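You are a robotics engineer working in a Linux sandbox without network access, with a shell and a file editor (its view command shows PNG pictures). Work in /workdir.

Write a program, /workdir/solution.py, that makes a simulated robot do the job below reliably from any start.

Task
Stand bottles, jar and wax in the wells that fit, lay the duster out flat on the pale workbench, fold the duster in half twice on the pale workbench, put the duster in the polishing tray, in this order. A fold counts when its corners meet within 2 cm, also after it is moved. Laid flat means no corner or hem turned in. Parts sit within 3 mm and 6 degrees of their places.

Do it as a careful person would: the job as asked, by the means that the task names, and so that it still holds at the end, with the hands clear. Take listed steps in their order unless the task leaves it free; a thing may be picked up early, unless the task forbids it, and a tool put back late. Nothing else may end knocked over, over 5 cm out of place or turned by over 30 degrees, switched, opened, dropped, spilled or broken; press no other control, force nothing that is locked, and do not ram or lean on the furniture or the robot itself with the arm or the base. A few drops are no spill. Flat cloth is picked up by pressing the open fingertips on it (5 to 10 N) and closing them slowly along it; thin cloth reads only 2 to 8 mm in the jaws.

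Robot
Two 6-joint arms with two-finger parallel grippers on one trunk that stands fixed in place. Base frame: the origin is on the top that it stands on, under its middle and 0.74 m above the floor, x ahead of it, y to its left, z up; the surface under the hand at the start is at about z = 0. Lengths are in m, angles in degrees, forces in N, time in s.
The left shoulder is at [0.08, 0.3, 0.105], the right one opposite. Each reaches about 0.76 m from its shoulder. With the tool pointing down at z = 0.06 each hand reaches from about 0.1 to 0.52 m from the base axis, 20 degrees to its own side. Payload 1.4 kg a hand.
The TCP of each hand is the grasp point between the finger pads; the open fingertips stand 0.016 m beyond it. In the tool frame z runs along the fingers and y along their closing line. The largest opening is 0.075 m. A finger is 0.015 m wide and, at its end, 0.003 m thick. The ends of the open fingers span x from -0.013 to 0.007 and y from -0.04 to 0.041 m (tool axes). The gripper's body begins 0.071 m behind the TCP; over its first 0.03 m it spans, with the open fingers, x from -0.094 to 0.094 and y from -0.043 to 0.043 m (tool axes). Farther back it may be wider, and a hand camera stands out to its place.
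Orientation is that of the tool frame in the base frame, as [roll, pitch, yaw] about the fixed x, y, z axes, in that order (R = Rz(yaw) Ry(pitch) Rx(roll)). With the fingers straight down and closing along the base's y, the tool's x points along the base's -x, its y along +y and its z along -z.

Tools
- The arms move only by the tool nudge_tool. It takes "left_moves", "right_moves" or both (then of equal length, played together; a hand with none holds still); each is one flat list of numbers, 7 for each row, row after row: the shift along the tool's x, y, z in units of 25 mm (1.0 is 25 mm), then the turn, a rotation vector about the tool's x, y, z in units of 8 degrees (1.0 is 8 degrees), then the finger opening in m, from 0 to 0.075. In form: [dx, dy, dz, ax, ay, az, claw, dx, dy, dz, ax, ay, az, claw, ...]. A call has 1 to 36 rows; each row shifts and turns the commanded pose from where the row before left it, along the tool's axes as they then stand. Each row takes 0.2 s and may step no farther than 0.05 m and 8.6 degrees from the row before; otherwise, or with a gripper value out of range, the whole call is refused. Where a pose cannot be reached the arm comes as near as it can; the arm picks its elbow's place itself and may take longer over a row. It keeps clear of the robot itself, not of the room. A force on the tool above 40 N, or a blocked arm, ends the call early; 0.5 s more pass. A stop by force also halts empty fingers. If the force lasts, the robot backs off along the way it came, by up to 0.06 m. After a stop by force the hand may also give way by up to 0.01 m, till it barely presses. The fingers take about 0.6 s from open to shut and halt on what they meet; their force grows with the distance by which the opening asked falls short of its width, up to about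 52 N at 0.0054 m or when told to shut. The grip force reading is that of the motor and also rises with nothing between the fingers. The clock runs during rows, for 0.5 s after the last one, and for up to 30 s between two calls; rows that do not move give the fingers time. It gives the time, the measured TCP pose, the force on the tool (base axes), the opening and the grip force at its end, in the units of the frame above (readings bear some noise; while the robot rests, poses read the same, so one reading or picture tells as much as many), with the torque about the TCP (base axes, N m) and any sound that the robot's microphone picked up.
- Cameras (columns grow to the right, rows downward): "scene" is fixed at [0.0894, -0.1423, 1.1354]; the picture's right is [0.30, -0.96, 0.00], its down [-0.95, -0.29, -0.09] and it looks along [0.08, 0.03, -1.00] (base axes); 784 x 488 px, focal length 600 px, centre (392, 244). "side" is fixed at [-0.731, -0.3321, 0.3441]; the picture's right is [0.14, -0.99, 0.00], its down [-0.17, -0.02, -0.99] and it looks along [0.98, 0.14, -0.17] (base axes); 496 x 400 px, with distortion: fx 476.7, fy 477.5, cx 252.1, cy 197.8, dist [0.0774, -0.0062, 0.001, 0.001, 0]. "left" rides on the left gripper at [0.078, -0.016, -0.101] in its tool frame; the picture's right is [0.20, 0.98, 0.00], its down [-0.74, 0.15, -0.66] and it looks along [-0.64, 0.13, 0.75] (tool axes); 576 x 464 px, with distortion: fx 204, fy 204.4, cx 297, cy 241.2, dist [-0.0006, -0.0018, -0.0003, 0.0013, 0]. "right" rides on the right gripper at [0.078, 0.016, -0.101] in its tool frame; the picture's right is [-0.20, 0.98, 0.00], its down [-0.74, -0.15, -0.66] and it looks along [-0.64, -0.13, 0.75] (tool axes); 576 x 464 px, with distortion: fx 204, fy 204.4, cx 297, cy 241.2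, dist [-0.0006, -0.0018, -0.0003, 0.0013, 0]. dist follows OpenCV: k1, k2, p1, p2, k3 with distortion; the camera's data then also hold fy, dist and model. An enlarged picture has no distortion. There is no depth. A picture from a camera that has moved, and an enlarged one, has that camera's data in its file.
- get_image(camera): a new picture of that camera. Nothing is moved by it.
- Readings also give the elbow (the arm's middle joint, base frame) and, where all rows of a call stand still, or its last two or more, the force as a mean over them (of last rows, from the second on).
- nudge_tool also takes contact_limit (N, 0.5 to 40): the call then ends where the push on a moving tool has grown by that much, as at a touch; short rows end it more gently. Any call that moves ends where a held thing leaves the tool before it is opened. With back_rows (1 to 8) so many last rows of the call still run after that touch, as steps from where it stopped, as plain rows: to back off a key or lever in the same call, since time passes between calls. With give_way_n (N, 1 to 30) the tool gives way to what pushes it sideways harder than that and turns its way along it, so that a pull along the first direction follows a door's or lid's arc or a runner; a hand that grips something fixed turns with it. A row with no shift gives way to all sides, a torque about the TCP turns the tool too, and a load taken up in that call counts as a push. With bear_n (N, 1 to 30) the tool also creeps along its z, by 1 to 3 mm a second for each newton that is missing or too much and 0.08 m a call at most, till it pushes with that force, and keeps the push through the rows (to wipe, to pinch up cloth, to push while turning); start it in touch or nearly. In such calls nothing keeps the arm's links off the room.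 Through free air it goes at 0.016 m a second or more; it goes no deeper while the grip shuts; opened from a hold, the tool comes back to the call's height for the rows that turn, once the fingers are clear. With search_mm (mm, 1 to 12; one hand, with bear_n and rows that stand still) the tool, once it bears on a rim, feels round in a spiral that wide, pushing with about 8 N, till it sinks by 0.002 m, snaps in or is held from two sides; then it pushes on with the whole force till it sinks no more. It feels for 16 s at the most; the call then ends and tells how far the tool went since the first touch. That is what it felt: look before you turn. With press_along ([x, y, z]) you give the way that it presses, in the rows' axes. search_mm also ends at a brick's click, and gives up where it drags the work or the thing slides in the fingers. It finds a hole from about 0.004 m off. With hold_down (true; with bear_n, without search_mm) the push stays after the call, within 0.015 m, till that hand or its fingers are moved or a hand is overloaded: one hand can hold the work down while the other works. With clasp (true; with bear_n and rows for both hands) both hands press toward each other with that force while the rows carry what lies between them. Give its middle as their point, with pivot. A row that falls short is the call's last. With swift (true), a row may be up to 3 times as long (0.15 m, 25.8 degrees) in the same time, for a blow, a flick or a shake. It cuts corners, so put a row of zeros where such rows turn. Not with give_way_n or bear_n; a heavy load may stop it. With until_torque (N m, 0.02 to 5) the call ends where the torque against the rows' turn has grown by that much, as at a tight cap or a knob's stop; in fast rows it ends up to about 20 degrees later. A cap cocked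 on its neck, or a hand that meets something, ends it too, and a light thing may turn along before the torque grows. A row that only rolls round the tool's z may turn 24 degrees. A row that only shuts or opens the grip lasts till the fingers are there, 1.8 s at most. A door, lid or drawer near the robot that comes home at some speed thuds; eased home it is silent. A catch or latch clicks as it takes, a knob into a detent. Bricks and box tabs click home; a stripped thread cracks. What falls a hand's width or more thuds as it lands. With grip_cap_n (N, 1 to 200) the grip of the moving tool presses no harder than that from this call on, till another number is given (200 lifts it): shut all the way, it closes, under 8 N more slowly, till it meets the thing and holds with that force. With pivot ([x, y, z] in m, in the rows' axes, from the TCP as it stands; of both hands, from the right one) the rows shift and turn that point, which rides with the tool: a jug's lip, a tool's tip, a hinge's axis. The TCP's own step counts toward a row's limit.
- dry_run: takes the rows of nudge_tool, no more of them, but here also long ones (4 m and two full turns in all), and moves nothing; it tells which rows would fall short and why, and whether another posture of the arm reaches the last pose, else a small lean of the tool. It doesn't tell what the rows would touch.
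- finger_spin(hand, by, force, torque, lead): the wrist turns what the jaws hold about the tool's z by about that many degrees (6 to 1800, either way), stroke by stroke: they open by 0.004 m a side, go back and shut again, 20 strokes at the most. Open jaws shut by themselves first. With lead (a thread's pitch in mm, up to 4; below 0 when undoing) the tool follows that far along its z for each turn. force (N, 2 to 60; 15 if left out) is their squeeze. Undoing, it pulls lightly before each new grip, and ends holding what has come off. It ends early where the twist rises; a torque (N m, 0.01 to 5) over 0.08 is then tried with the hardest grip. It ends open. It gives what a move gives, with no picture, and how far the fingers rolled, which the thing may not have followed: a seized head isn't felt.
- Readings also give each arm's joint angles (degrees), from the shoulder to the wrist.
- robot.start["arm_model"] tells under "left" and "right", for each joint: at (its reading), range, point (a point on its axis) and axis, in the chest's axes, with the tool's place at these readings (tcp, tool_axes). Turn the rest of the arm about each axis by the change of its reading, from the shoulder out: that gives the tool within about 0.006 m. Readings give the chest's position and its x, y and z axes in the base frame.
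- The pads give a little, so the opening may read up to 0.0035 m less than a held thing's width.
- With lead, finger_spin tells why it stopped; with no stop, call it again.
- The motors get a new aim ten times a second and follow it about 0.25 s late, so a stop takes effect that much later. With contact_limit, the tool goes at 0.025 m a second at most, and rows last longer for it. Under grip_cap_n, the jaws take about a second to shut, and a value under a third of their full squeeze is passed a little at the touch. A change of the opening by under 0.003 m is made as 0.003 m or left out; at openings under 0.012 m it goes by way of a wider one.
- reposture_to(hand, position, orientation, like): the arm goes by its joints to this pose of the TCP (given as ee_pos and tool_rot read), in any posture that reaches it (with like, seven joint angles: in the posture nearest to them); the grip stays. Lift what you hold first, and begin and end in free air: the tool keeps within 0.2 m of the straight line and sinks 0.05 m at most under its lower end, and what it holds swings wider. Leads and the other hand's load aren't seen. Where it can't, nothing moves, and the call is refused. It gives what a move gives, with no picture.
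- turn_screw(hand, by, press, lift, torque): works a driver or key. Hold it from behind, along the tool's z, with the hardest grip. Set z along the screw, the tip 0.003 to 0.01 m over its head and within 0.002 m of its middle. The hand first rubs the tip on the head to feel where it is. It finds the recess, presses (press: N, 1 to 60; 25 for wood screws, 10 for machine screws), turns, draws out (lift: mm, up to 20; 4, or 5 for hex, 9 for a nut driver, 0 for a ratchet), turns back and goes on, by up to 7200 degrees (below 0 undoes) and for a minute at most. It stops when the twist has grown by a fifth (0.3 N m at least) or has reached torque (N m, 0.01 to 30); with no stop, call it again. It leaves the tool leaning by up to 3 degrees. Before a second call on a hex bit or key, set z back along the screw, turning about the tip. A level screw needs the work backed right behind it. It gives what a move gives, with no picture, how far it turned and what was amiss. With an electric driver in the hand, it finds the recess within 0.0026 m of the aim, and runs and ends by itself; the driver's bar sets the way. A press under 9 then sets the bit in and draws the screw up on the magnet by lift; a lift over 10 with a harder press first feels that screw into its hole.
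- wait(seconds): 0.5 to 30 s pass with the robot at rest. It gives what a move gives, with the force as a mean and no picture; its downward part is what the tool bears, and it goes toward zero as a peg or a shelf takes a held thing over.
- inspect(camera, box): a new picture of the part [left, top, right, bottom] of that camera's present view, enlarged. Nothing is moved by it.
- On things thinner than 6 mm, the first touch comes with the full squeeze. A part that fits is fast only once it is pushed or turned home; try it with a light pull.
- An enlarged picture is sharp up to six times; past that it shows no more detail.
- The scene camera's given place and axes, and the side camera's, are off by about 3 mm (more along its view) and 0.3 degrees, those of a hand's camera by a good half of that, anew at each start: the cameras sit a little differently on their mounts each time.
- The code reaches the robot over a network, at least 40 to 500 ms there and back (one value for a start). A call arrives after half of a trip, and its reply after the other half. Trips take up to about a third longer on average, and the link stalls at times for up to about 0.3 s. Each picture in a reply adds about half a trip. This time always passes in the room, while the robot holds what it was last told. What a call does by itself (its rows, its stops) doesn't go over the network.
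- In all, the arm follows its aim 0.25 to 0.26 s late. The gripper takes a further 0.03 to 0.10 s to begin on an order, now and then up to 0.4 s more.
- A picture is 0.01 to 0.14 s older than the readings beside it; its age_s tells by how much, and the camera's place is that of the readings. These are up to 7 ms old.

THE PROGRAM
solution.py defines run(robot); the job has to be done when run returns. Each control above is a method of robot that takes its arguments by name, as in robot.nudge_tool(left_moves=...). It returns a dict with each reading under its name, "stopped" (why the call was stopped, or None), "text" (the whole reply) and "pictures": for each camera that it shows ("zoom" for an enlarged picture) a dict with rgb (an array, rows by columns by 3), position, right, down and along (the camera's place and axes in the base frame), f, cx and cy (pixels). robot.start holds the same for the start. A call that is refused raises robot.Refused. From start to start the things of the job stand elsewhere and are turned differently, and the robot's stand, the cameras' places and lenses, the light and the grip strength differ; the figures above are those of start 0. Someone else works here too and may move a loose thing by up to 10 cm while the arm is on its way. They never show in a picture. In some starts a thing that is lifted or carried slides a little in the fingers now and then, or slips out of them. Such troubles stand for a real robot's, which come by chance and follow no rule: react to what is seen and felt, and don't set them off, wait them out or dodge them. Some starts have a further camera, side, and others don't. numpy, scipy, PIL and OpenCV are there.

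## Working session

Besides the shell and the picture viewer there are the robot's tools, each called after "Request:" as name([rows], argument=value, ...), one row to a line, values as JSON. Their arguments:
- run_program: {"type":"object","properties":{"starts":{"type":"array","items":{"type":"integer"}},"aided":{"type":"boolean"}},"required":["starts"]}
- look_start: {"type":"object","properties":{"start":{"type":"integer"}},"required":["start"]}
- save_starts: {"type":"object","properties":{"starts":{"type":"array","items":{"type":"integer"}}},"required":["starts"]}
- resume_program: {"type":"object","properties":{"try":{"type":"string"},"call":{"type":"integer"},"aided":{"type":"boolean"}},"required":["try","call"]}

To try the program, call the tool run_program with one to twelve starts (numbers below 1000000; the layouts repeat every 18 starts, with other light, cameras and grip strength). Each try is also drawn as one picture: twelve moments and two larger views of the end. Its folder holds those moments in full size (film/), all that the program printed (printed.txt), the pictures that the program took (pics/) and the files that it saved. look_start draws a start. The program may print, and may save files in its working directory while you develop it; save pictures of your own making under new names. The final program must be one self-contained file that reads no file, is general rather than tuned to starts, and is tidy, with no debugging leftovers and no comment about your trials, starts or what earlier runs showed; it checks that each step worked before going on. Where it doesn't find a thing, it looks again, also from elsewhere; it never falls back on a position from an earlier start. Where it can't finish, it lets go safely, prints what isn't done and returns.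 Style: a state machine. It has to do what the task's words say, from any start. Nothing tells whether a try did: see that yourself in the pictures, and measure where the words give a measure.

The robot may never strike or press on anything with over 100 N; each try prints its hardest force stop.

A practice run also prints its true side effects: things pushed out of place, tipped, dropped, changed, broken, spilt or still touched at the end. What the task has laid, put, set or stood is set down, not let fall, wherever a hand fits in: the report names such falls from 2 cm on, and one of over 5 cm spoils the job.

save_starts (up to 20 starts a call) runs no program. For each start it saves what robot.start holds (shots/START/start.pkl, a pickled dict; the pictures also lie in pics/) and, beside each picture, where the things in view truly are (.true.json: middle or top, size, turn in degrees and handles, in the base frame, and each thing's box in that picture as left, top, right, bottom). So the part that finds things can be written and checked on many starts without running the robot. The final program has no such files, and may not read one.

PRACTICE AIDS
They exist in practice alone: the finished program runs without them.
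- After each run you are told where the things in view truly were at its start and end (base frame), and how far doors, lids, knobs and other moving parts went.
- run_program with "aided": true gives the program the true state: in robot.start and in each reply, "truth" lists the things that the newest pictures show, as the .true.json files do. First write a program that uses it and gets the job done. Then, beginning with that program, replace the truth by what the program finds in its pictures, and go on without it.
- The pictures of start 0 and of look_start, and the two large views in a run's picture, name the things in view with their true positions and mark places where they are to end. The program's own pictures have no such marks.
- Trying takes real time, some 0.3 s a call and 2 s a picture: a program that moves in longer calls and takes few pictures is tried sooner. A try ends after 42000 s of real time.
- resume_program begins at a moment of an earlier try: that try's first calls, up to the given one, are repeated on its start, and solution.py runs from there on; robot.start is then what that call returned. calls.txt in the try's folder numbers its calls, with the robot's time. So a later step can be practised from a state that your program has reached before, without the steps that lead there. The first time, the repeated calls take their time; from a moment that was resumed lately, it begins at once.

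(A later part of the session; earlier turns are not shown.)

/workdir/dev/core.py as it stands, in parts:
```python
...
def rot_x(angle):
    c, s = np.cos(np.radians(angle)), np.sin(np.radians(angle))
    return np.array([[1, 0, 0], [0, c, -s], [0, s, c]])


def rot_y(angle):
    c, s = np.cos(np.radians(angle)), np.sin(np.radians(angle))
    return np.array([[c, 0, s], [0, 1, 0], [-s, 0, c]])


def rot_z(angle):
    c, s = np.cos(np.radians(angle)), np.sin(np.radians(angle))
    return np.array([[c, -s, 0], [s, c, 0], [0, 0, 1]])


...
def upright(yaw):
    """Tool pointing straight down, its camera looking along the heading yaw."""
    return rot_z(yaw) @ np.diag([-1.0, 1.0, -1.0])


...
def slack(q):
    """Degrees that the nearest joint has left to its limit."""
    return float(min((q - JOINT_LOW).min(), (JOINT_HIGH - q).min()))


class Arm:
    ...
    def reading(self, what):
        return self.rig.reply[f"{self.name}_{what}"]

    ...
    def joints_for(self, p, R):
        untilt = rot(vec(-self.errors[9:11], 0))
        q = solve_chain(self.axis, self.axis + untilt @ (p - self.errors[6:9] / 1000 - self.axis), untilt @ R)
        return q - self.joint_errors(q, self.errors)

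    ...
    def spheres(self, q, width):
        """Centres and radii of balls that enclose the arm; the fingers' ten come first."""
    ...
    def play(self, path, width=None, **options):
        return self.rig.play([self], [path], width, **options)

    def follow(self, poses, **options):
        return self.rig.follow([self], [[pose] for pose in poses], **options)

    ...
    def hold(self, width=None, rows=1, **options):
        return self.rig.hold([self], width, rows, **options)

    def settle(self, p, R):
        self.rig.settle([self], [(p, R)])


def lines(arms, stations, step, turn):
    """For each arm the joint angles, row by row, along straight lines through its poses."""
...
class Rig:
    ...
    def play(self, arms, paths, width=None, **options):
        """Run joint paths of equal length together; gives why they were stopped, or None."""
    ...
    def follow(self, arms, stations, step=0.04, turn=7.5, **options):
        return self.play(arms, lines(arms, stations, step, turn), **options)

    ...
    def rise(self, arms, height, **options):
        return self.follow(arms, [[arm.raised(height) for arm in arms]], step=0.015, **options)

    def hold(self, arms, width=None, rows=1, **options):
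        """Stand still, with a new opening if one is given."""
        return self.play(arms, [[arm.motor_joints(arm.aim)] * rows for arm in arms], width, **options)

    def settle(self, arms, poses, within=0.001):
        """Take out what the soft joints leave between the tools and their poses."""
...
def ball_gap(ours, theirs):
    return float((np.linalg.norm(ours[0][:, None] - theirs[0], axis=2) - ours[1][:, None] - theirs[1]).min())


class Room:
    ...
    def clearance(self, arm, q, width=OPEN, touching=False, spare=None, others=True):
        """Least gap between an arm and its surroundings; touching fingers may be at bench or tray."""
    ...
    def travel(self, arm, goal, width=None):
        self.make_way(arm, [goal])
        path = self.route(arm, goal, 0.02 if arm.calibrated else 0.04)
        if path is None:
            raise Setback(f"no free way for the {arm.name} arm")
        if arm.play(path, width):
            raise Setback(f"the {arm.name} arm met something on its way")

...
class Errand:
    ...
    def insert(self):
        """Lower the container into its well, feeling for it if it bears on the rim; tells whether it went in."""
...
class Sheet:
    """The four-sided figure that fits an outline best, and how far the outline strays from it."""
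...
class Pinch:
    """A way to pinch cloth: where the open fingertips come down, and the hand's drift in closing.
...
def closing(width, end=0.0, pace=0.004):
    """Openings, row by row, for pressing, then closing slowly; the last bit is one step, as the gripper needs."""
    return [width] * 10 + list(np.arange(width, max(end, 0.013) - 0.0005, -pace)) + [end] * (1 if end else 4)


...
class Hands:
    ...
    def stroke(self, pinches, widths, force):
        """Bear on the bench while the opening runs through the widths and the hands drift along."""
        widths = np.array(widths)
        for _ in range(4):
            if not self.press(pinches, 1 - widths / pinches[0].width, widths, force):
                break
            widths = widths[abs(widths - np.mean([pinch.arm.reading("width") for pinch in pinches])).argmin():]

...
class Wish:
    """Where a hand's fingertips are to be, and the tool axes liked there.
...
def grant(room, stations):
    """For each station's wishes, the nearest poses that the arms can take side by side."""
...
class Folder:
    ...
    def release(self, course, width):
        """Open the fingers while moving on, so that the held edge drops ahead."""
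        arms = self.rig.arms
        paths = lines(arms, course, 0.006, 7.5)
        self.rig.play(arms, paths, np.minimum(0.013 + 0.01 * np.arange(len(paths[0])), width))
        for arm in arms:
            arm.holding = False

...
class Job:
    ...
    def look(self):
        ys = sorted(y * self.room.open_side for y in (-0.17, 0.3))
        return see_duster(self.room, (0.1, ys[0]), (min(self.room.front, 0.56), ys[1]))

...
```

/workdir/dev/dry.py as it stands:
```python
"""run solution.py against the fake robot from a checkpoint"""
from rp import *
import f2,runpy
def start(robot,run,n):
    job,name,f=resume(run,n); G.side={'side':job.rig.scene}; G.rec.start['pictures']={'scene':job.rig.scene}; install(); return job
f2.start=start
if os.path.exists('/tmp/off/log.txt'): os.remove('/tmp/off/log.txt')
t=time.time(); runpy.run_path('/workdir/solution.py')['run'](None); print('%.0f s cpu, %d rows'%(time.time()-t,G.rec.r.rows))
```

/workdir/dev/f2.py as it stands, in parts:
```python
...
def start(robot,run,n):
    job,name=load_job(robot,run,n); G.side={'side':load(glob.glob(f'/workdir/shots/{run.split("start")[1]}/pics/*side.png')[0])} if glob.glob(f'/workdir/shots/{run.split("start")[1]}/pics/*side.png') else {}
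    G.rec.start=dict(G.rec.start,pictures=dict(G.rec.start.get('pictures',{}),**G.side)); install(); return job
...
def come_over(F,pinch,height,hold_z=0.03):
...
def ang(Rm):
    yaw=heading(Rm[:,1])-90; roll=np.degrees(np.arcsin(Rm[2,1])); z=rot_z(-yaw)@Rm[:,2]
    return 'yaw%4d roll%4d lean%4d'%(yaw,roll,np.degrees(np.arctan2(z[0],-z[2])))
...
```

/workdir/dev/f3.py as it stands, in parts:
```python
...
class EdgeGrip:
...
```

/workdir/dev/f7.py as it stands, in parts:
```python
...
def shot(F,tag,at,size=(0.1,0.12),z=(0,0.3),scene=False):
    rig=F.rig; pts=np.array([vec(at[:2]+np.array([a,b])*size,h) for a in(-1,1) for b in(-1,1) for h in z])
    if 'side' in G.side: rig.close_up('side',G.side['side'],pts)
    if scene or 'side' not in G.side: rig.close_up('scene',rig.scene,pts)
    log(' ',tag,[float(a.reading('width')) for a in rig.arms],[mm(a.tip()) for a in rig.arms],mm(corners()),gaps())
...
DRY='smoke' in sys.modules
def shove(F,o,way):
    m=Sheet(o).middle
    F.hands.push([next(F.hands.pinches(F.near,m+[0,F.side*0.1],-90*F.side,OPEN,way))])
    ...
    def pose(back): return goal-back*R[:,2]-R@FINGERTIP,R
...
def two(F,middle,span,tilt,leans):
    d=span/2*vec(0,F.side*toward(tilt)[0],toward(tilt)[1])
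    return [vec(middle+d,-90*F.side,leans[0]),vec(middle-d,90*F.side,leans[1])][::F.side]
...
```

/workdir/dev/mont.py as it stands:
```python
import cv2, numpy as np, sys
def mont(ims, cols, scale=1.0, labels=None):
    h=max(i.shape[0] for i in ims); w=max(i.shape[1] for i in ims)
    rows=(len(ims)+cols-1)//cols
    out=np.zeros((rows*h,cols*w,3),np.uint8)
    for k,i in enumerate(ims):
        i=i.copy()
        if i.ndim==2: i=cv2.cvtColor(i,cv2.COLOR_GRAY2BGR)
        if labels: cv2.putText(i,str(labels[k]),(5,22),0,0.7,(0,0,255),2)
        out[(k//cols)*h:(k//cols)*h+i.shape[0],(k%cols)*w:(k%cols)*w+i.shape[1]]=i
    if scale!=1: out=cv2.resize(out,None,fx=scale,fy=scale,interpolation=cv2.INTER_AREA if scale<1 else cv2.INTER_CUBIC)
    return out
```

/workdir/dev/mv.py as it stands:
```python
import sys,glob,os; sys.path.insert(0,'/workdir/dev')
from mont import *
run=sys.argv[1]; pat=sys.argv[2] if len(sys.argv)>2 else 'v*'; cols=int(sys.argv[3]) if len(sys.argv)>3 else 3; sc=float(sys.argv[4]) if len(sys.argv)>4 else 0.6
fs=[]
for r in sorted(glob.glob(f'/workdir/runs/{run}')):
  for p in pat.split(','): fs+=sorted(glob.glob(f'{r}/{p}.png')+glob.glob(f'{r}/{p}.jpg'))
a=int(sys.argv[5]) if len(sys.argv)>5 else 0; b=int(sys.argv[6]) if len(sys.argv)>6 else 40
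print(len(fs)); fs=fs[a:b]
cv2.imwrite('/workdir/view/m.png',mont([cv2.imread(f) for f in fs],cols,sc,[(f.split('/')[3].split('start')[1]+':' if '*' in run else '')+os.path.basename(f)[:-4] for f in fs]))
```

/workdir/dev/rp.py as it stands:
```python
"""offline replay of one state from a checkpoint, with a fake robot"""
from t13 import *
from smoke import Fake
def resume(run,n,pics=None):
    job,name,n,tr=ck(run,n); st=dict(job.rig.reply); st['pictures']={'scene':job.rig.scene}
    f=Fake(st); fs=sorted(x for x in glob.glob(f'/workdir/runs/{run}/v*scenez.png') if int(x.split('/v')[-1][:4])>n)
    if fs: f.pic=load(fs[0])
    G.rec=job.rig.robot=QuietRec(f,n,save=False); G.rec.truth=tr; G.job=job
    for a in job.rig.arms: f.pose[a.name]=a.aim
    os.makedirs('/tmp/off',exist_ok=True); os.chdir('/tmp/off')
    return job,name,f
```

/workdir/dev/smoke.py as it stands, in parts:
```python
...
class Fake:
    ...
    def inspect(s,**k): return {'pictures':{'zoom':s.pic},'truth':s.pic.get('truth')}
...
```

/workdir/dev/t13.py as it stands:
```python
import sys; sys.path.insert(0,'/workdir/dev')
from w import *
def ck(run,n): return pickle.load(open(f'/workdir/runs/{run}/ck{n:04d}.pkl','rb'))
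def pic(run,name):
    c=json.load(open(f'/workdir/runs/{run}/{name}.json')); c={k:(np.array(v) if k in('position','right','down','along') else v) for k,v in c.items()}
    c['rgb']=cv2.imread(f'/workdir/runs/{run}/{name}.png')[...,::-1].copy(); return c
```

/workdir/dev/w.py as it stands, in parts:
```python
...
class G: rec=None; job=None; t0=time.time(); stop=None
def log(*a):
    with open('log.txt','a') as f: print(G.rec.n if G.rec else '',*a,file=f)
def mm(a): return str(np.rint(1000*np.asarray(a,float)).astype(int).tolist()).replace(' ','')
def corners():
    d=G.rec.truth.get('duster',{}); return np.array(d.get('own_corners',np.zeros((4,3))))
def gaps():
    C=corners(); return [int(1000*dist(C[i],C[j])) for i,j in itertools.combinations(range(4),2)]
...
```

```bash
cd /workdir; cut -c1-230 runs/105_start9/log.txt; python3 dev/mv.py 105_start9 'v*side*,v*right*,o*' 5 0.7
```

```text
333 see [[374,205,1],[373,-152,1],[374,-155,4],[374,199,6]] 0.51 top 0.006 share 0.50 [176,356,176,354] stray 5 whole 1 [357, 360, 7, 4, 351, 354]
333 push [('[291,125]', '[0,80]', -90, 0)]
342 see [[376,281,1],[373,-76,1],[375,-78,4],[376,276,6]] 0.52 top 0.006 share 0.50 [176,354,175,354] stray 3 whole 1 [357, 359, 7, 4, 352, 354]
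352 M1 [201,-59] 0.0019 [[372,276,1],[371,-80,1],[360,-87,6],[374,267,5]]
355   lift [0.0019, 0.0198] ['[242,-50,82]', '[281,-218,525]'] [[371,264,1],[356,-92,1],[348,-99,11],[372,256,5]] [356, 363, 9, 14, 348, 355]
358   lift [0.0019, 0.0198] ['[250,-19,163]', '[281,-218,525]'] [[373,233,1],[232,-46,12],[243,-84,48],[372,224,5]] [312, 345, 9, 53, 304, 336]
362   lift [0.0019, 0.0198] ['[262,20,232]', '[281,-218,525]'] [[369,204,1],[203,24,91],[213,-45,133],[368,195,4]] [260, 322, 9, 81, 253, 313]
366   lift [0.0019, 0.0198] ['[261,50,283]', '[281,-218,525]'] [[358,168,1],[214,83,147],[191,14,194],[357,160,5]] [221, 298, 9, 86, 215, 290]
366 air [[191,14,194],[214,83,147]] [214,67,192]
366    slack [37, 36] clear ['5', '-3']
374   round [0.0019, 0.0749] ['[261,51,283]', '[214,67,192]'] [[358,168,1],[184,89,153],[203,65,186],[357,159,5]] [244, 262, 9, 45, 238, 255]
380   shut [0.0019, 0.0] ['[261,51,283]', '[215,68,194]'] [[358,161,1],[186,99,155],[197,78,198],[357,152,5]] [239, 267, 9, 49, 233, 261]
380 span 101 100
11
```

View /workdir/view/m.png

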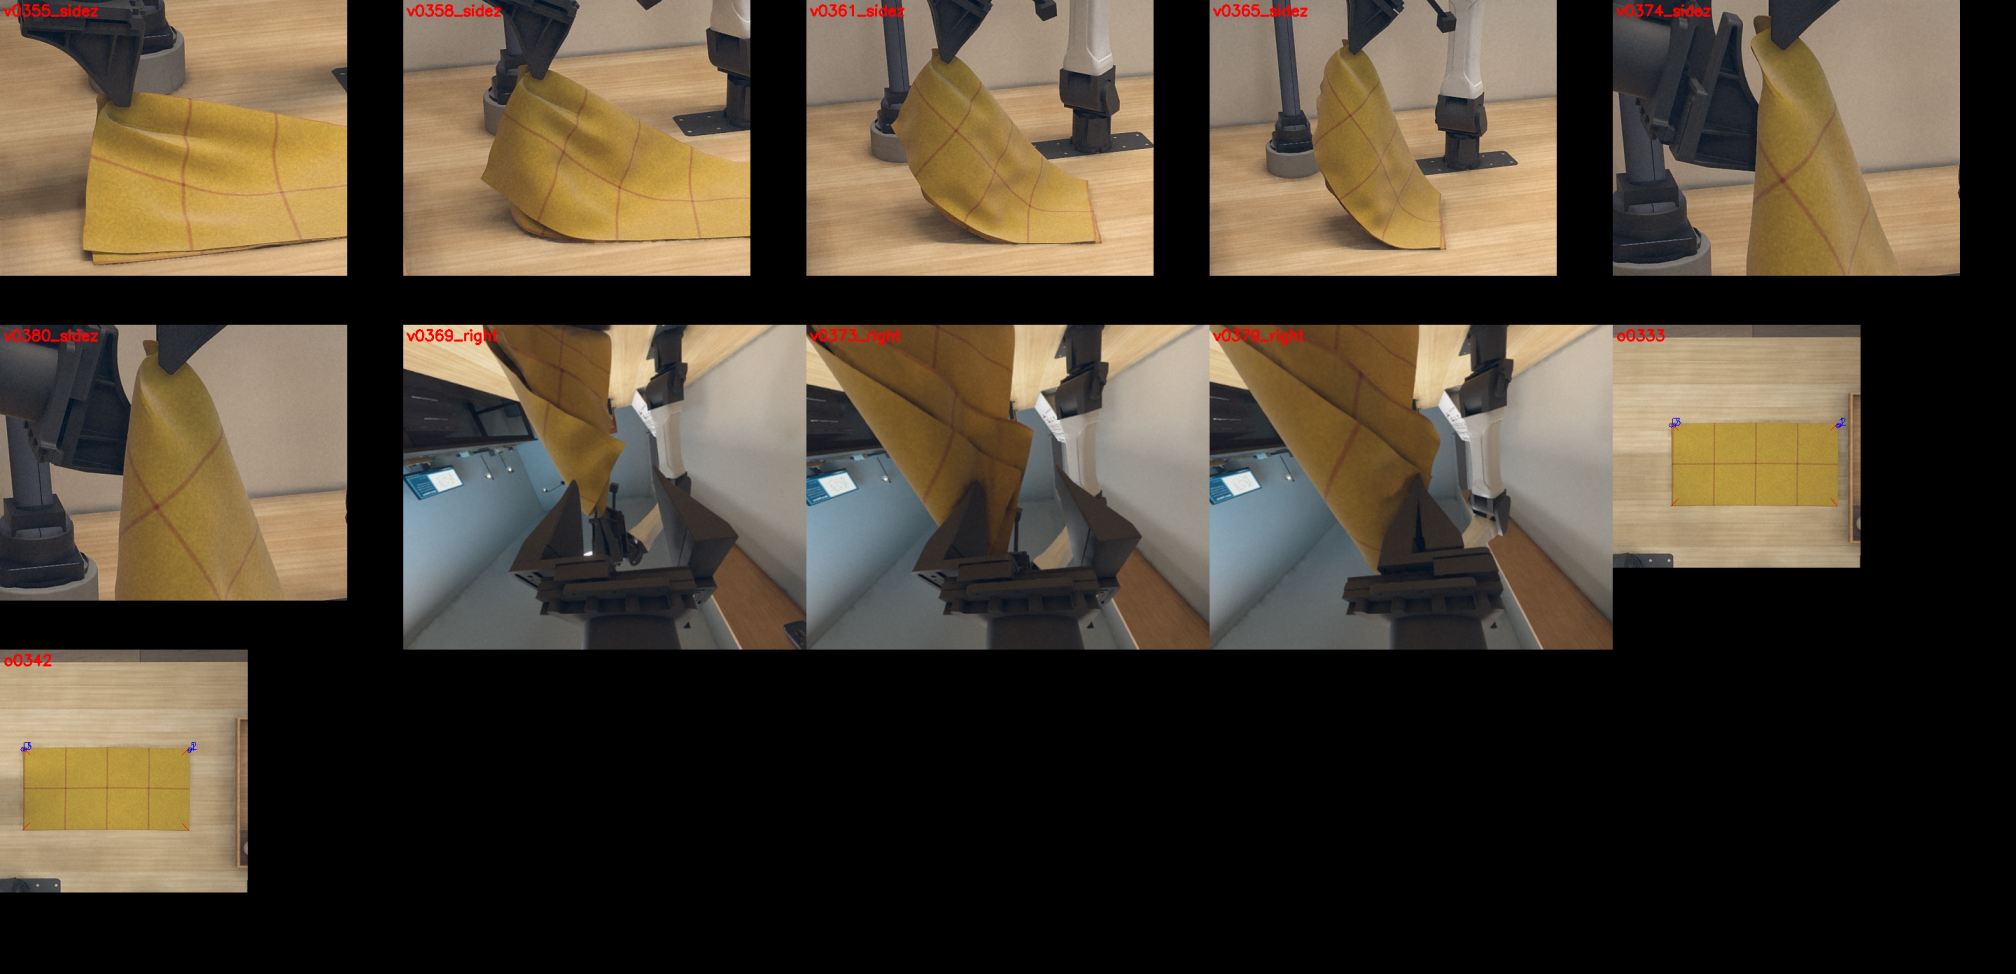

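```bash
cd /workdir; ls runs/079_start9 runs/079_start9/pics | head -60; cat runs/079_start9/printed.txt | cut -c1-200 | head -30; cat dev/sp.py | head -70
```

```text
runs/079_start9:
calls.txt
ck0989.pkl
ck1009.pkl
ck1029.pkl
ck1040.pkl
film.png
o0969_0.png
o1040_2.png
printed.txt
solution.py
v0969_scenez.json
v0969_scenez.png
v0984_side.json
v0984_side.png
v0985_sidez.json
v0985_sidez.png
v0986_scenez.json
v0986_scenez.png
v0987_left.json
v0987_left.png
v0988_right.json
v0988_right.png
v0989_scene.json
v0989_scene.png
v0991_sidez.json
v0991_sidez.png
v0992_scenez.json
v0992_scenez.png
v0993_left.json
v0993_left.png
v0994_right.json
v0994_right.png
v0995_scene.json
v0995_scene.png
v0997_sidez.json
v0997_sidez.png
v0998_scenez.json
v0998_scenez.png
v0999_left.json
v0999_left.png
v1000_right.json
v1000_right.png
v1001_scene.json
v1001_scene.png
v1005_sidez.json
v1005_sidez.png
v1006_scenez.json
v1006_scenez.png
v1007_left.json
v1007_left.png
v1008_right.json
v1008_right.png
v1009_scene.json
v1009_scene.png
v1011_sidez.json
v1011_sidez.png
v1012_scenez.json
v1012_scenez.png
v1013_left.json
969 0 [[409,-153,1],[411,206,1],[411,205,6],[410,-145,1]] 0.5 0.50 
corner grip 44.999645038941935 20
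  width 0.0019
   grant [[-3, 0, 2], [0, -2, -9]] lack 0.0 14
989 before [[333, 217, 29], [274, 176, 66]] [0.0499, 0.0019] [[404,-142,1],[402,214,1],[404,213,9],[405,-135,1]]
CK 989  t=1756
995 in [[333, 147, 28], [275, 175, 66]] [0.0499, 0.0019] [[405,-142,1],[397,214,1],[377,161,29],[405,-135,1]]
1001 traced [[367, 143, 29], [275, 175, 66]] [0.0499, 0.0019] [[405,-142,1],[398,214,1],[385,99,60],[405,-135,1]]
1009 shut [[367, 156, 13], [275, 175, 66]] [0.001, 0.0019] [[405,-142,1],[398,214,1],[387,159,29],[405,-135,1]]
CK 1009  t=1768
span 0.10830859601184983
   grant [[-1, 2, 3], [0, -7, -9]] lack 0.0 14
   grant [[-1, 3, 4], [0, -11, -13]] lack 0.0 14
   grant [[-1, 3, 7], [0, -12, -20]] lack 0.0 3
   grant [[-1, 3, 9], [0, -11, -25]] lack 0.0 3
1015 top [[380, 97, 156], [273, 92, 146]] [0.001, 0.0019] [[407,-130,1],[308,196,20],[396,69,162],[407,-122,1]]
free end 0.330626031659215 -0.009208850809800134
   grant [[-1, 3, 11], [-1, -4, -29]] lack 0.0 14
   grant [[-1, 1, 13], [0, 0, -31]] lack 0.0 3
   grant [[-2, 0, 17], [1, 3, -35]] lack 0.0 3
   grant [[-20, -7, 16], [0, 3, -30]] lack 0.0 14
1021 over [[370, -91, 45], [263, -107, 42]] [0.001, 0.0016] [[407,-130,1],[318,53,16],[376,-122,28],[407,-122,1]]
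free end 0.330626031659215 -0.009208850809800134
   grant [[-15, -4, 17], [0, -3, -34]] lack 0.0 13
1029 down [[368, -97, 13], [261, -109, 12]] [0.001, 0.0016] [[407,-129,1],[318,50,17],[345,-124,9],[407,-121,1]]
CK 1029  t=1782
1036 open [[368, -125, 13], [241, -129, 14]] [0.032, 0.0317] [[396,-145,1],[324,42,17],[341,-147,2],[397,-138,1]]
   grant [[14, 19, 30], [-1, 0, -14]] lack 0.0 3
1040 2 [[396,-145,1],[324,42,17],[341,-147,2],[397,-138,1]] 0.28 0.26 
[201, 55, 7, 190, 194, 56]
"""spatula building blocks under trial"""
from f2 import *
class Wish:
    """A fingertip's place and the tool axes liked there; give: degrees per unit of cost about the vertical, the closing line and the tool's x."""
    def __init__(s,arm,place,R,width=0.0,finger=0,give=(10,10,10)):
        s.arm,s.place,s.R,s.width,s.give=arm,vec(place),R,width,np.array(give,float)
        s.anchor=FINGERTIP+[0,finger*width/2,0]
    def pitched(s,angle):
        turn=s.R.T@vec(toward(s.arm.bearing(s.place)-90),0)*angle
        return vec(0,turn[1],turn[0])/s.give*(s.give>1)
    def pose(s,x):
        a,b,c=x*s.give; R=rot_z(a)@s.R@rot_y(b)@rot_x(c)
        return s.place-R@s.anchor,R
def grant(H,wishes,x0=None,say=False):
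    def lacks(x):
        out,balls=[],[]
        for w,part in zip(wishes,x.reshape(-1,3)):
            q=w.arm.joints_for(*w.pose(part))
            out+=[np.maximum(5-np.minimum(q-JOINT_LOW,JOINT_HIGH-q),0),[max(0.007-H.room.clearance(w.arm,q,w.width,touching=True,others=False),0)*1000]]
            balls.append(w.arm.spheres(q,w.width))
        if len(balls)==2: out.append([max(0.032-ball_gap(*balls),0)*1000])
        return np.concatenate(out)
    for start in ([] if x0 is None else [x0])+[vec(*(w.pitched(a) for w in wishes)) for a in (0,20,40)]:
        x=least_squares(lambda x:vec(x-5,3*lacks(x-5)),start+5,max_nfev=60,xtol=1e-4,ftol=1e-3).x-5
        if lacks(x).max()<1: break
    if say: print('   grant',[np.rint(p*w.give).astype(int).tolist() for w,p in zip(wishes,x.reshape(-1,3))],'lack %.1f'%lacks(x).max(), lacks(x).argmax())
    if lacks(x).max()>3: raise Setback('out of reach')
    return [w.pose(p) for w,p in zip(wishes,x.reshape(-1,3))],x
def granted(H,stations,say=False):
    out=[]
    for wishes in stations:
        poses,H.warm=grant(H,wishes,getattr(H,'warm',None),say); out.append(poses)
    return out
def spatula(psi,tilt,flip): return rot_z(psi)@rot_y(-tilt)@upright(90*flip)
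def views(x,tag,at,r=0.13):
    rig=x.rig; pts=np.array([vec(at[:2]+[a*r,b*r],z) for a in(-1,1) for b in(-1,1) for z in(0,0.1)]); ims=[]
    if not hasattr(x,'side'): x.side=rig.picture('side')
    ims.append(rig.close_up('side',x.side,pts)['rgb']); ims.append(rig.close_up('scene',rig.scene,pts)['rgb'])
    ims+=[rig.picture(a.name)['rgb'][60:400,80:500] for a in x.A]
    cv2.imwrite(f'w{x.rec.n:04d}_{tag}.png',np.hstack([cv2.resize(i,(int(i.shape[1]*330/i.shape[0]),330)) for i in ims])[...,::-1])
    rig.picture('scene'); print(x.rec.n,tag,[np.rint(1000*a.tip()).astype(int).tolist() for a in x.A],[a.reading('width') for a in x.A],str(np.rint(1000*x.C).astype(int).tolist()).replace(' ',''))
def corner_grip(H,arm,corner,inward,depth=0.03,layers=2,force=8):
    rig=H.rig; along=toward(heading(inward)+90); w=depth+0.007
    for lean in sorted(range(-40,41,4),key=abs):
        G=[Edge(arm,corner,inward,along,-0.007,wrap(heading(inward)+s),lean,depth) for s in(90,-90)]
        G=[g for g in G if all(slack(q)>4 and H.room.clearance(arm,q,k,touching=True,others=False)>0.004 for q,k in [(arm.joints_for(*g.pose(0.015)),w)]+g.postures()[1:])]
        if G: break
    else: raise Setback('no corner grip')
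    g=G[0]; t=LAYER*layers; print('corner grip',g.yaw,g.lean)
    H.room.travel(arm,arm.joints_for(*grant(H,[Wish(arm,vec(g.spot,0.06),g.R,w)])[0][0]),w)
    pose=g.at(w,np.degrees(t/w),0.018); arm.follow([pose],step=0.02); arm.settle(*pose); arm.follow([g.at(w,np.degrees(t/w),0.009)],step=0.008)
    widths=np.array([w]*10+list(np.arange(w-0.004,0.0135,-0.004))+[0,0,0]); rolls=np.degrees(t/np.maximum(widths,0.018))[:,None]
    press(H,[g],widths,rolls,force); arm.hold(rows=2,grip_cap_n=40); arm.follow([g.at(0,0,0.015)],step=0.01,grip_cap_n=200)
    arm.holding=arm.reading('width')>0.001; print('  width',arm.reading('width'))
    return g
def peek(x,tag,at,r=0.06,C0=None):
    rig=x.rig; pts=np.array([vec(at[:2]+[a*r,b*r],z) for a in(-1,1) for b in(-1,1) for z in(0,0.04)])+(at[2]*UP if len(at)>2 else 0)
    if not hasattr(x,'side'): x.side=rig.picture('side')
    i=rig.close_up('side',x.side,pts)['rgb']; cv2.imwrite(f'z{x.rec.n:04d}_{tag}.png',cv2.resize(i,(400,int(i.shape[0]*400/i.shape[1])))[...,::-1])
    print(x.rec.n,tag,[a.reading('width') for a in x.A],str(np.rint(1000*(x.C-(0 if C0 is None else C0))).astype(int).tolist()).replace(' ',''))
def gather(x,P,ends=(0.045,0.04),force=8,C0=None):
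    H=x.H; rig=H.rig; arms=[p.arm for p in P]; w=P[0].width
    at=lambda z:[p.pose(z+0.008*np.sin(np.radians(abs(p.lean)))) for p in P]
    for p in P: H.room.travel(p.arm,p.postures()[0][0],w)
    rig.follow(arms,[at(0.016)],step=0.02); rig.settle(arms,at(0.016)); rig.follow(arms,[at(0.006)],step=0.008)
    for k,end in enumerate(ends):
        if k: rig.hold(arms,w,3)
        H.stroke(P,[w]*10+list(np.arange(w,end-0.001,-0.005))+[end],force)
        rig.follow(arms,[at(0.009)]*2,step=0.008); peek(x,'ruck',(P[0].spot+P[-1].spot)/2,0.1,C0)
    ws=list(np.arange(end-0.008,0.013,-0.008))+[0,0,0]ls: cannot access 'runs/079_start9/pics': No such file or directory
```

```bash
cd /workdir; cat > /tmp/t2.py <<'E'
from rp import *
from f2 import ang
job,name,f=resume('085_start9',330); F=job.folder; room=job.room
def spat(low,w,tilt,psi=90):
    R=rot_z(psi)@rot_y(-tilt)@upright(90); return low-R[:,1]*w/2-R@FINGERTIP,R
for ye in(0.0,0.04,0.08):
  for tilt in(62,68,74):
    out=[]
    for x,dy in((0.28,-0.02),(0.28,0.03),(0.37,0.03)):
        q=F.far.joints_for(*spat(vec(x,ye+dy,0.004),0.05,tilt)); gaps=[]
        for roll in(0,15,30):
            R=upright(0)@rot_x(roll); qn=F.near.joints_for(vec(0.222,ye+0.015,0.07)-R@FINGERTIP,R)
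            gaps.append(int(1000*ball_gap(F.far.spheres(q,0.05),F.near.spheres(qn,0))))
        out.append((int(slack(q)),int(1000*room.clearance(F.far,q,0.05,touching=True,others=False)),gaps))
    print(ye,tilt,out,np.rint(q))
E
dev/py /tmp/t2.py
```

```text
0.0 62 [(-10, 3, [21, 28, 34]), (-2, 3, [-8, -8, -7]), (-12, 3, [16, 20, 25])] [  35.   19.  134.  -20.  -45. -126.]
0.0 68 [(-6, -2, [29, 36, 41]), (0, -2, [-6, -3, 0]), (-8, -2, [21, 26, 32])] [  33.   22.  138.  -33.  -49. -121.]
0.0 74 [(-1, -16, [37, 43, 48]), (5, -19, [-1, 2, 4]), (-2, -7, [26, 33, 40])] [  32.   26.  141.  -49.  -53. -116.]
0.04 62 [(-4, 3, [21, 28, 34]), (1, 3, [-8, -8, -7]), (-7, 3, [16, 20, 25])] [  40.   23.  129.  -22.  -41. -121.]
0.04 68 [(0, -2, [29, 36, 41]), (4, -2, [-6, -3, 0]), (-3, -2, [21, 26, 32])] [  39.   26.  133.  -35.  -44. -117.]
0.04 74 [(4, -21, [37, 43, 48]), (8, -7, [-1, 2, 4]), (1, -7, [26, 33, 40])] [  38.   30.  136.  -50.  -48. -111.]
0.08 62 [(0, 3, [21, 28, 34]), (3, 3, [-8, -8, -7]), (-3, 3, [16, 20, 25])] [  45.   27.  122.  -22.  -37. -117.]
0.08 68 [(3, -2, [29, 36, 41]), (6, -2, [-6, -3, 0]), (0, -2, [21, 26, 32])] [  44.   30.  126.  -36.  -40. -113.]
0.08 74 [(7, -7, [37, 43, 48]), (10, -7, [-1, 2, 4]), (4, -7, [26, 33, 40])] [  43.   33.  130.  -50.  -43. -108.]
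```

```bash
cd /workdir
cat > dev/f8.py <<'E'
from f7 import *
def spat(F,low,w,tilt):
    R=upright(0)@rot_x(-tilt*F.side); down=R[:,1]*-np.sign(R[2,1]); return low-down*w/2-R@FINGERTIP,R
def eye(F,arm,tag):
    arm.hold(); c=G.rec.inspect(camera=arm.name,box=[180,110,420,290]); log('   ',tag,float(arm.reading('width')),mm(arm.tip()),mm(corners()))
def near_end(F):
    C=corners(); return C[np.argsort(C[:,1]*F.side)[:2]]
def tunnel(F,corner,end,inset=0.008,along=0.014):
    arm=F.far; p=Pinch(arm,corner+vec(-inset-OPEN/2,along*F.side),90*F.side,0,OPEN,(-OPEN/2,0))
    F.come_over(p,0.017); arm.follow([p.pose(0.0065)],step=0.008); F.hands.stroke([p],closing(OPEN,end,0.005),8)
    shot(F,'stroked',corner,(0.05,0.06),(0,0.04)); F.rig.rise([arm],0.05); shot(F,'left',corner,(0.05,0.06),(0,0.04))
def scoop(F,corner0,tilt=52,w=0.04,depth=0.016):
    arm=F.far; c=near_end(F); c=c[c[:,2].argmin()] if not DRY else vec(corner0,0); g=corner0[0]-c[0]; x=c[0]-0.044+g/2; y=c[1]; s=F.side; log('scoop',mm([x,y]),'gather',mm(g))
    at=lambda dy,z,w=w: spat(F,vec(x,y+dy*s,z),w,tilt)
    log('   slack',[(int(slack(q)),mm(F.room.clearance(arm,q,w,touching=True))) for q in(arm.joints_for(*at(dy,0.003)) for dy in(-0.02,depth))])
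    F.room.travel(arm,arm.joints_for(*at(-0.02,0.045)),w); arm.follow([at(-0.02,0.012)],step=0.015); arm.settle(*at(-0.02,0.012)); eye(F,arm,'before')
    arm.follow([at(-0.015,0.003)],step=0.008); arm.settle(*at(-0.015,0.002)); arm.follow([at(depth,0.002)],step=0.006); eye(F,arm,'in')
    ws=vec(np.arange(w-0.005,0.0125,-0.005),0,0,0); F.rig.play([arm],[[arm.joints_for(*at(depth,0.002+0.3*(w-k),k)) for k in ws]],ws)
    arm.hold(rows=2,grip_cap_n=40); arm.hold(grip_cap_n=200); eye(F,arm,'shut')
    arm.follow([at(depth,0.05,0)],step=0.015); eye(F,arm,'up'); shot(F,'up',vec(x,y),(0.05,0.06),(0,0.07))
    ok=near_end(F)[:,2].min()>0.008 or DRY
    arm.follow([at(depth-0.005,0.018,0)],step=0.015)
    if not ok:
        arm.follow([at(depth,0.004,0)]); arm.follow([at(-0.025,0.004,0.03)],step=0.01,width=0.03); F.rig.rise([arm],0.05)
    arm.holding=ok; return ok
def corner_hem(F,closed,inward,depth=0.032):
    g=f3.EdgeGrip(F.near,closed,inward,depth,[(depth+0.009,-0.002),(0.028,-0.002),(0.013,0.001)]); g.yaw=0
    f3.scoop(F,g,8,'M1',False); return g
def flip(F,span,ell=0.16):
    H,arms,s=F.hands,F.rig.arms,F.side; x=(F.near.tip()[0]+F.far.tip()[0])/2; y0=F.far.tip()[1]*s
    def course(st,rolls):
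        return grant(F.room,[[Wish(arm,vec(x+(span/2 if arm is F.far else -span/2),s*y,z),upright(0)@rot_x(s*roll[arm is F.far]),w,(2,6,4) if arm is F.far else ROLLING) for arm in arms] for (y,z,w),roll in zip(st,rolls)])
    c=course([(y0-0.005,0.04,0),(y0-0.04,0.1,0),(-0.15,0.15,0),(-0.175,0.165,0)],[(10,-50),(20,-35),(30,-20),(40,-10)]); log('   poses',[[ang(p[1]) for p in k] for k in c])
    H.run(arms,lines(arms,c+c[-1:]*2,0.015,7.5)); shot(F,'raised',vec(x,-0.05*s),(0.1,0.17),(0,0.2),True)
    ye=np.sort(corners()[:,1]*s)[2:].mean() if not DRY else 0.06; yf=ye-0.178; log('ye',mm(ye))
    arc=[(yf+ell*r*np.sin(np.radians(f)),ell*r*np.cos(np.radians(f))+0.004,0) for f,r in((0,0.95),(30,0.92),(55,0.92),(78,0.96),(87,1))]
    y=yf+ell; c=course(arc+[(y+0.012,0.018,0.03),(y+0.04,0.022,0.03),(y+0.055,0.06,0.03)],[(45,0)]*8); log('   poses',[[ang(p[1]) for p in k] for k in c[::2]])
    H.run(arms,lines(arms,c[:2],0.015,7.5)); shot(F,'arc',vec(x,-0.03*s),(0.1,0.14),(0,0.18))
    H.run(arms,lines(arms,c[2:4],0.015,7.5)); shot(F,'low',vec(x,-0.03*s),(0.1,0.14),(0,0.08))
    H.run(arms,lines(arms,c[4:5],0.015,7.5)); F.release(c[5:],0.03)
def fold2(F,job):
    s=F.side
    for end in(0.045,0.038,0.03):
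        o=job.look(); C=Sheet(o).corners; two=C[np.argsort(C[:,1]*s)[:2]]+[0,0.09*DRY]; closed,loose=two[np.argsort(two[:,0])]
        tunnel(F,loose,end)
        if scoop(F,loose): break
    else: return
    g=corner_hem(F,closed+[0.011,0],vec(0,s))
    if F.near.reading('width')>0.001: flip(F,0.178-0.044-0.011+0.002)
E
cat > solution.py <<'E'
import sys; sys.path.insert(0,'/workdir/dev')
import f2
from f8 import *
def run(robot):
    job=f2.start(robot,'085_start9',330); F=job.folder
    shove(F,job.look(),vec(-0.01,0.09))
    fold2(F,job)
    job.look()
E
dev/py dev/dry.py; cut -c1-330 /tmp/off/log.txt | sed 's/\[\[374.*//'
```

```text
7 s cpu, 365 rows
333 see 
333 push [('[291,125]', '[-10,90]', -90, 0)]
340 see 
345   stroked [0.075, 0.045] ['[291,340,200]', '[319,-48,7]'] 
347   left [0.075, 0.045] ['[291,340,200]', '[319,-48,57]'] 
347 scoop [335,-62] gather 0
347    slack [(32, '11'), (34, '11')]
351     before 0.04 [335,-70,28] 
355     in 0.04 [335,-34,18] 
360     shut 0.0019 [335,-46,14] 
363     up 0.0019 [335,-46,50] 
364   up [0.075, 0.0019] ['[291,340,200]', '[335,-46,50]'] 
373 M1 [214,-62] 0.0019 
373    poses [['yaw   0 roll -10 lean   0', 'yaw   0 roll  50 lean   0'], ['yaw   0 roll -21 lean   0', 'yaw   0 roll  35 lean   0'], ['yaw   0 roll -37 lean   0', 'yaw   0 roll  20 lean   0'], ['yaw   0 roll -51 lean   0', 'yaw   0 roll  12 lean   8']]
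376   raised [0.0019, 0.0019] ['[212,-175,165]', '[337,-175,165]'] 
376 ye 60
376    poses [['yaw   0 roll -59 lean   0', 'yaw   1 roll   4 lean  10'], ['yaw   0 roll -58 lean   0', 'yaw   0 roll   3 lean   6'], ['yaw   0 roll -54 lean   0', 'yaw   0 roll   0 lean  -1'], ['yaw   0 roll -53 lean   6', 'yaw   0 roll   3 lean   1']]
378   arc [0.0019, 0.0019] ['[212,-44,131]', '[337,-44,131]'] 
380   low [0.0019, 0.0019] ['[212,32,36]', '[337,32,36]'] 
382   laid [0.0019, 0.0019] ['[212,42,12]', '[337,42,12]'] 
384   released [np.float64(0.03), np.float64(0.03)] ['[212,97,60]', '[337,97,60]'] 
388 see 
```

```bash
cd /workdir; cat solution.py; cat dev/f8.py; ls runs | tail -5
```

```text
import sys; sys.path.insert(0,'/workdir/dev')
import f2
from f8 import *
def run(robot):
    job=f2.start(robot,'085_start9',330); F=job.folder
    shove(F,job.look(),vec(-0.01,0.09))
    fold2(F,job)
    job.look()
from f7 import *
def spat(F,low,w,tilt):
    R=upright(0)@rot_x(-tilt*F.side); down=R[:,1]*-np.sign(R[2,1]); return low-down*w/2-R@FINGERTIP,R
def eye(F,arm,tag):
    arm.hold(); c=G.rec.inspect(camera=arm.name,box=[180,110,420,290]); log('   ',tag,float(arm.reading('width')),mm(arm.tip()),mm(corners()))
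def near_end(F):
    C=corners(); return C[np.argsort(C[:,1]*F.side)[:2]]
def tunnel(F,corner,end,inset=0.008,along=0.014):
    arm=F.far; p=Pinch(arm,corner+vec(-inset-OPEN/2,along*F.side),90*F.side,0,OPEN,(-OPEN/2,0))
    F.come_over(p,0.017); arm.follow([p.pose(0.0065)],step=0.008); F.hands.stroke([p],closing(OPEN,end,0.005),8)
    shot(F,'stroked',corner,(0.05,0.06),(0,0.04)); F.rig.rise([arm],0.05); shot(F,'left',corner,(0.05,0.06),(0,0.04))
def scoop(F,corner0,tilt=52,w=0.04,depth=0.016):
    arm=F.far; c=near_end(F); c=c[c[:,2].argmin()] if not DRY else vec(corner0,0); g=corner0[0]-c[0]; x=c[0]-0.044+g/2; y=c[1]; s=F.side; log('scoop',mm([x,y]),'gather',mm(g))
    at=lambda dy,z,w=w: spat(F,vec(x,y+dy*s,z),w,tilt)
    log('   slack',[(int(slack(q)),mm(F.room.clearance(arm,q,w,touching=True))) for q in(arm.joints_for(*at(dy,0.003)) for dy in(-0.02,depth))])
    F.room.travel(arm,arm.joints_for(*at(-0.02,0.045)),w); arm.follow([at(-0.02,0.012)],step=0.015); arm.settle(*at(-0.02,0.012)); eye(F,arm,'before')
    arm.follow([at(-0.015,0.003)],step=0.008); arm.settle(*at(-0.015,0.002)); arm.follow([at(depth,0.002)],step=0.006); eye(F,arm,'in')
    ws=vec(np.arange(w-0.005,0.0125,-0.005),0,0,0); F.rig.play([arm],[[arm.joints_for(*at(depth,0.002+0.3*(w-k),k)) for k in ws]],ws)
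    arm.hold(rows=2,grip_cap_n=40); arm.hold(grip_cap_n=200); eye(F,arm,'shut')
    arm.follow([at(depth,0.05,0)],step=0.015); eye(F,arm,'up'); shot(F,'up',vec(x,y),(0.05,0.06),(0,0.07))
    ok=near_end(F)[:,2].min()>0.008 or DRY
    arm.follow([at(depth-0.005,0.018,0)],step=0.015)
    if not ok:
        arm.follow([at(depth,0.004,0)]); arm.follow([at(-0.025,0.004,0.03)],step=0.01,width=0.03); F.rig.rise([arm],0.05)
    arm.holding=ok; return ok
def corner_hem(F,closed,inward,depth=0.032):
    g=f3.EdgeGrip(F.near,closed,inward,depth,[(depth+0.009,-0.002),(0.028,-0.002),(0.013,0.001)]); g.yaw=0
    f3.scoop(F,g,8,'M1',False); return g
def flip(F,span,ell=0.16):
    H,arms,s=F.hands,F.rig.arms,F.side; x=(F.near.tip()[0]+F.far.tip()[0])/2; y0=F.far.tip()[1]*s
    def course(st,rolls):
        return grant(F.room,[[Wish(arm,vec(x+(span/2 if arm is F.far else -span/2),s*y,z),upright(0)@rot_x(s*roll[arm is F.far]),w,(2,6,4) if arm is F.far else ROLLING) for arm in arms] for (y,z,w),roll in zip(st,rolls)])
    c=course([(y0-0.005,0.04,0),(y0-0.04,0.1,0),(-0.15,0.15,0),(-0.175,0.165,0)],[(10,-50),(20,-35),(30,-20),(40,-10)]); log('   poses',[[ang(p[1]) for p in k] for k in c])
    H.run(arms,lines(arms,c+c[-1:]*2,0.015,7.5)); shot(F,'raised',vec(x,-0.05*s),(0.1,0.17),(0,0.2),True)
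    ye=np.sort(corners()[:,1]*s)[2:].mean() if not DRY else 0.06; yf=ye-0.178; log('ye',mm(ye))
    arc=[(yf+ell*r*np.sin(np.radians(f)),ell*r*np.cos(np.radians(f))+0.004,0) for f,r in((0,0.95),(30,0.92),(55,0.92),(78,0.96),(87,1))]
    y=yf+ell; c=course(arc+[(y+0.012,0.018,0.03),(y+0.04,0.022,0.03),(y+0.055,0.06,0.03)],[(45,0)]*8); log('   poses',[[ang(p[1]) for p in k] for k in c[::2]])
    H.run(arms,lines(arms,c[:2],0.015,7.5)); shot(F,'arc',vec(x,-0.03*s),(0.1,0.14),(0,0.18))
    H.run(arms,lines(arms,c[2:4],0.015,7.5)); shot(F,'low',vec(x,-0.03*s),(0.1,0.14),(0,0.08))
    H.run(arms,lines(arms,c[4:5],0.015,7.5)); F.release(c[5:],0.03)
def fold2(F,job):
    s=F.side
    for end in(0.045,0.038,0.03):
        o=job.look(); C=Sheet(o).corners; two=C[np.argsort(C[:,1]*s)[:2]]+[0,0.09*DRY]; closed,loose=two[np.argsort(two[:,0])]
        tunnel(F,loose,end)
        if scoop(F,loose): break
    else: return
    g=corner_hem(F,closed+[0.011,0],vec(0,s))
    if F.near.reading('width')>0.001: flip(F,0.178-0.044-0.011+0.002)
101_start9
102_start9
103_start9
104_start9
105_start9
```

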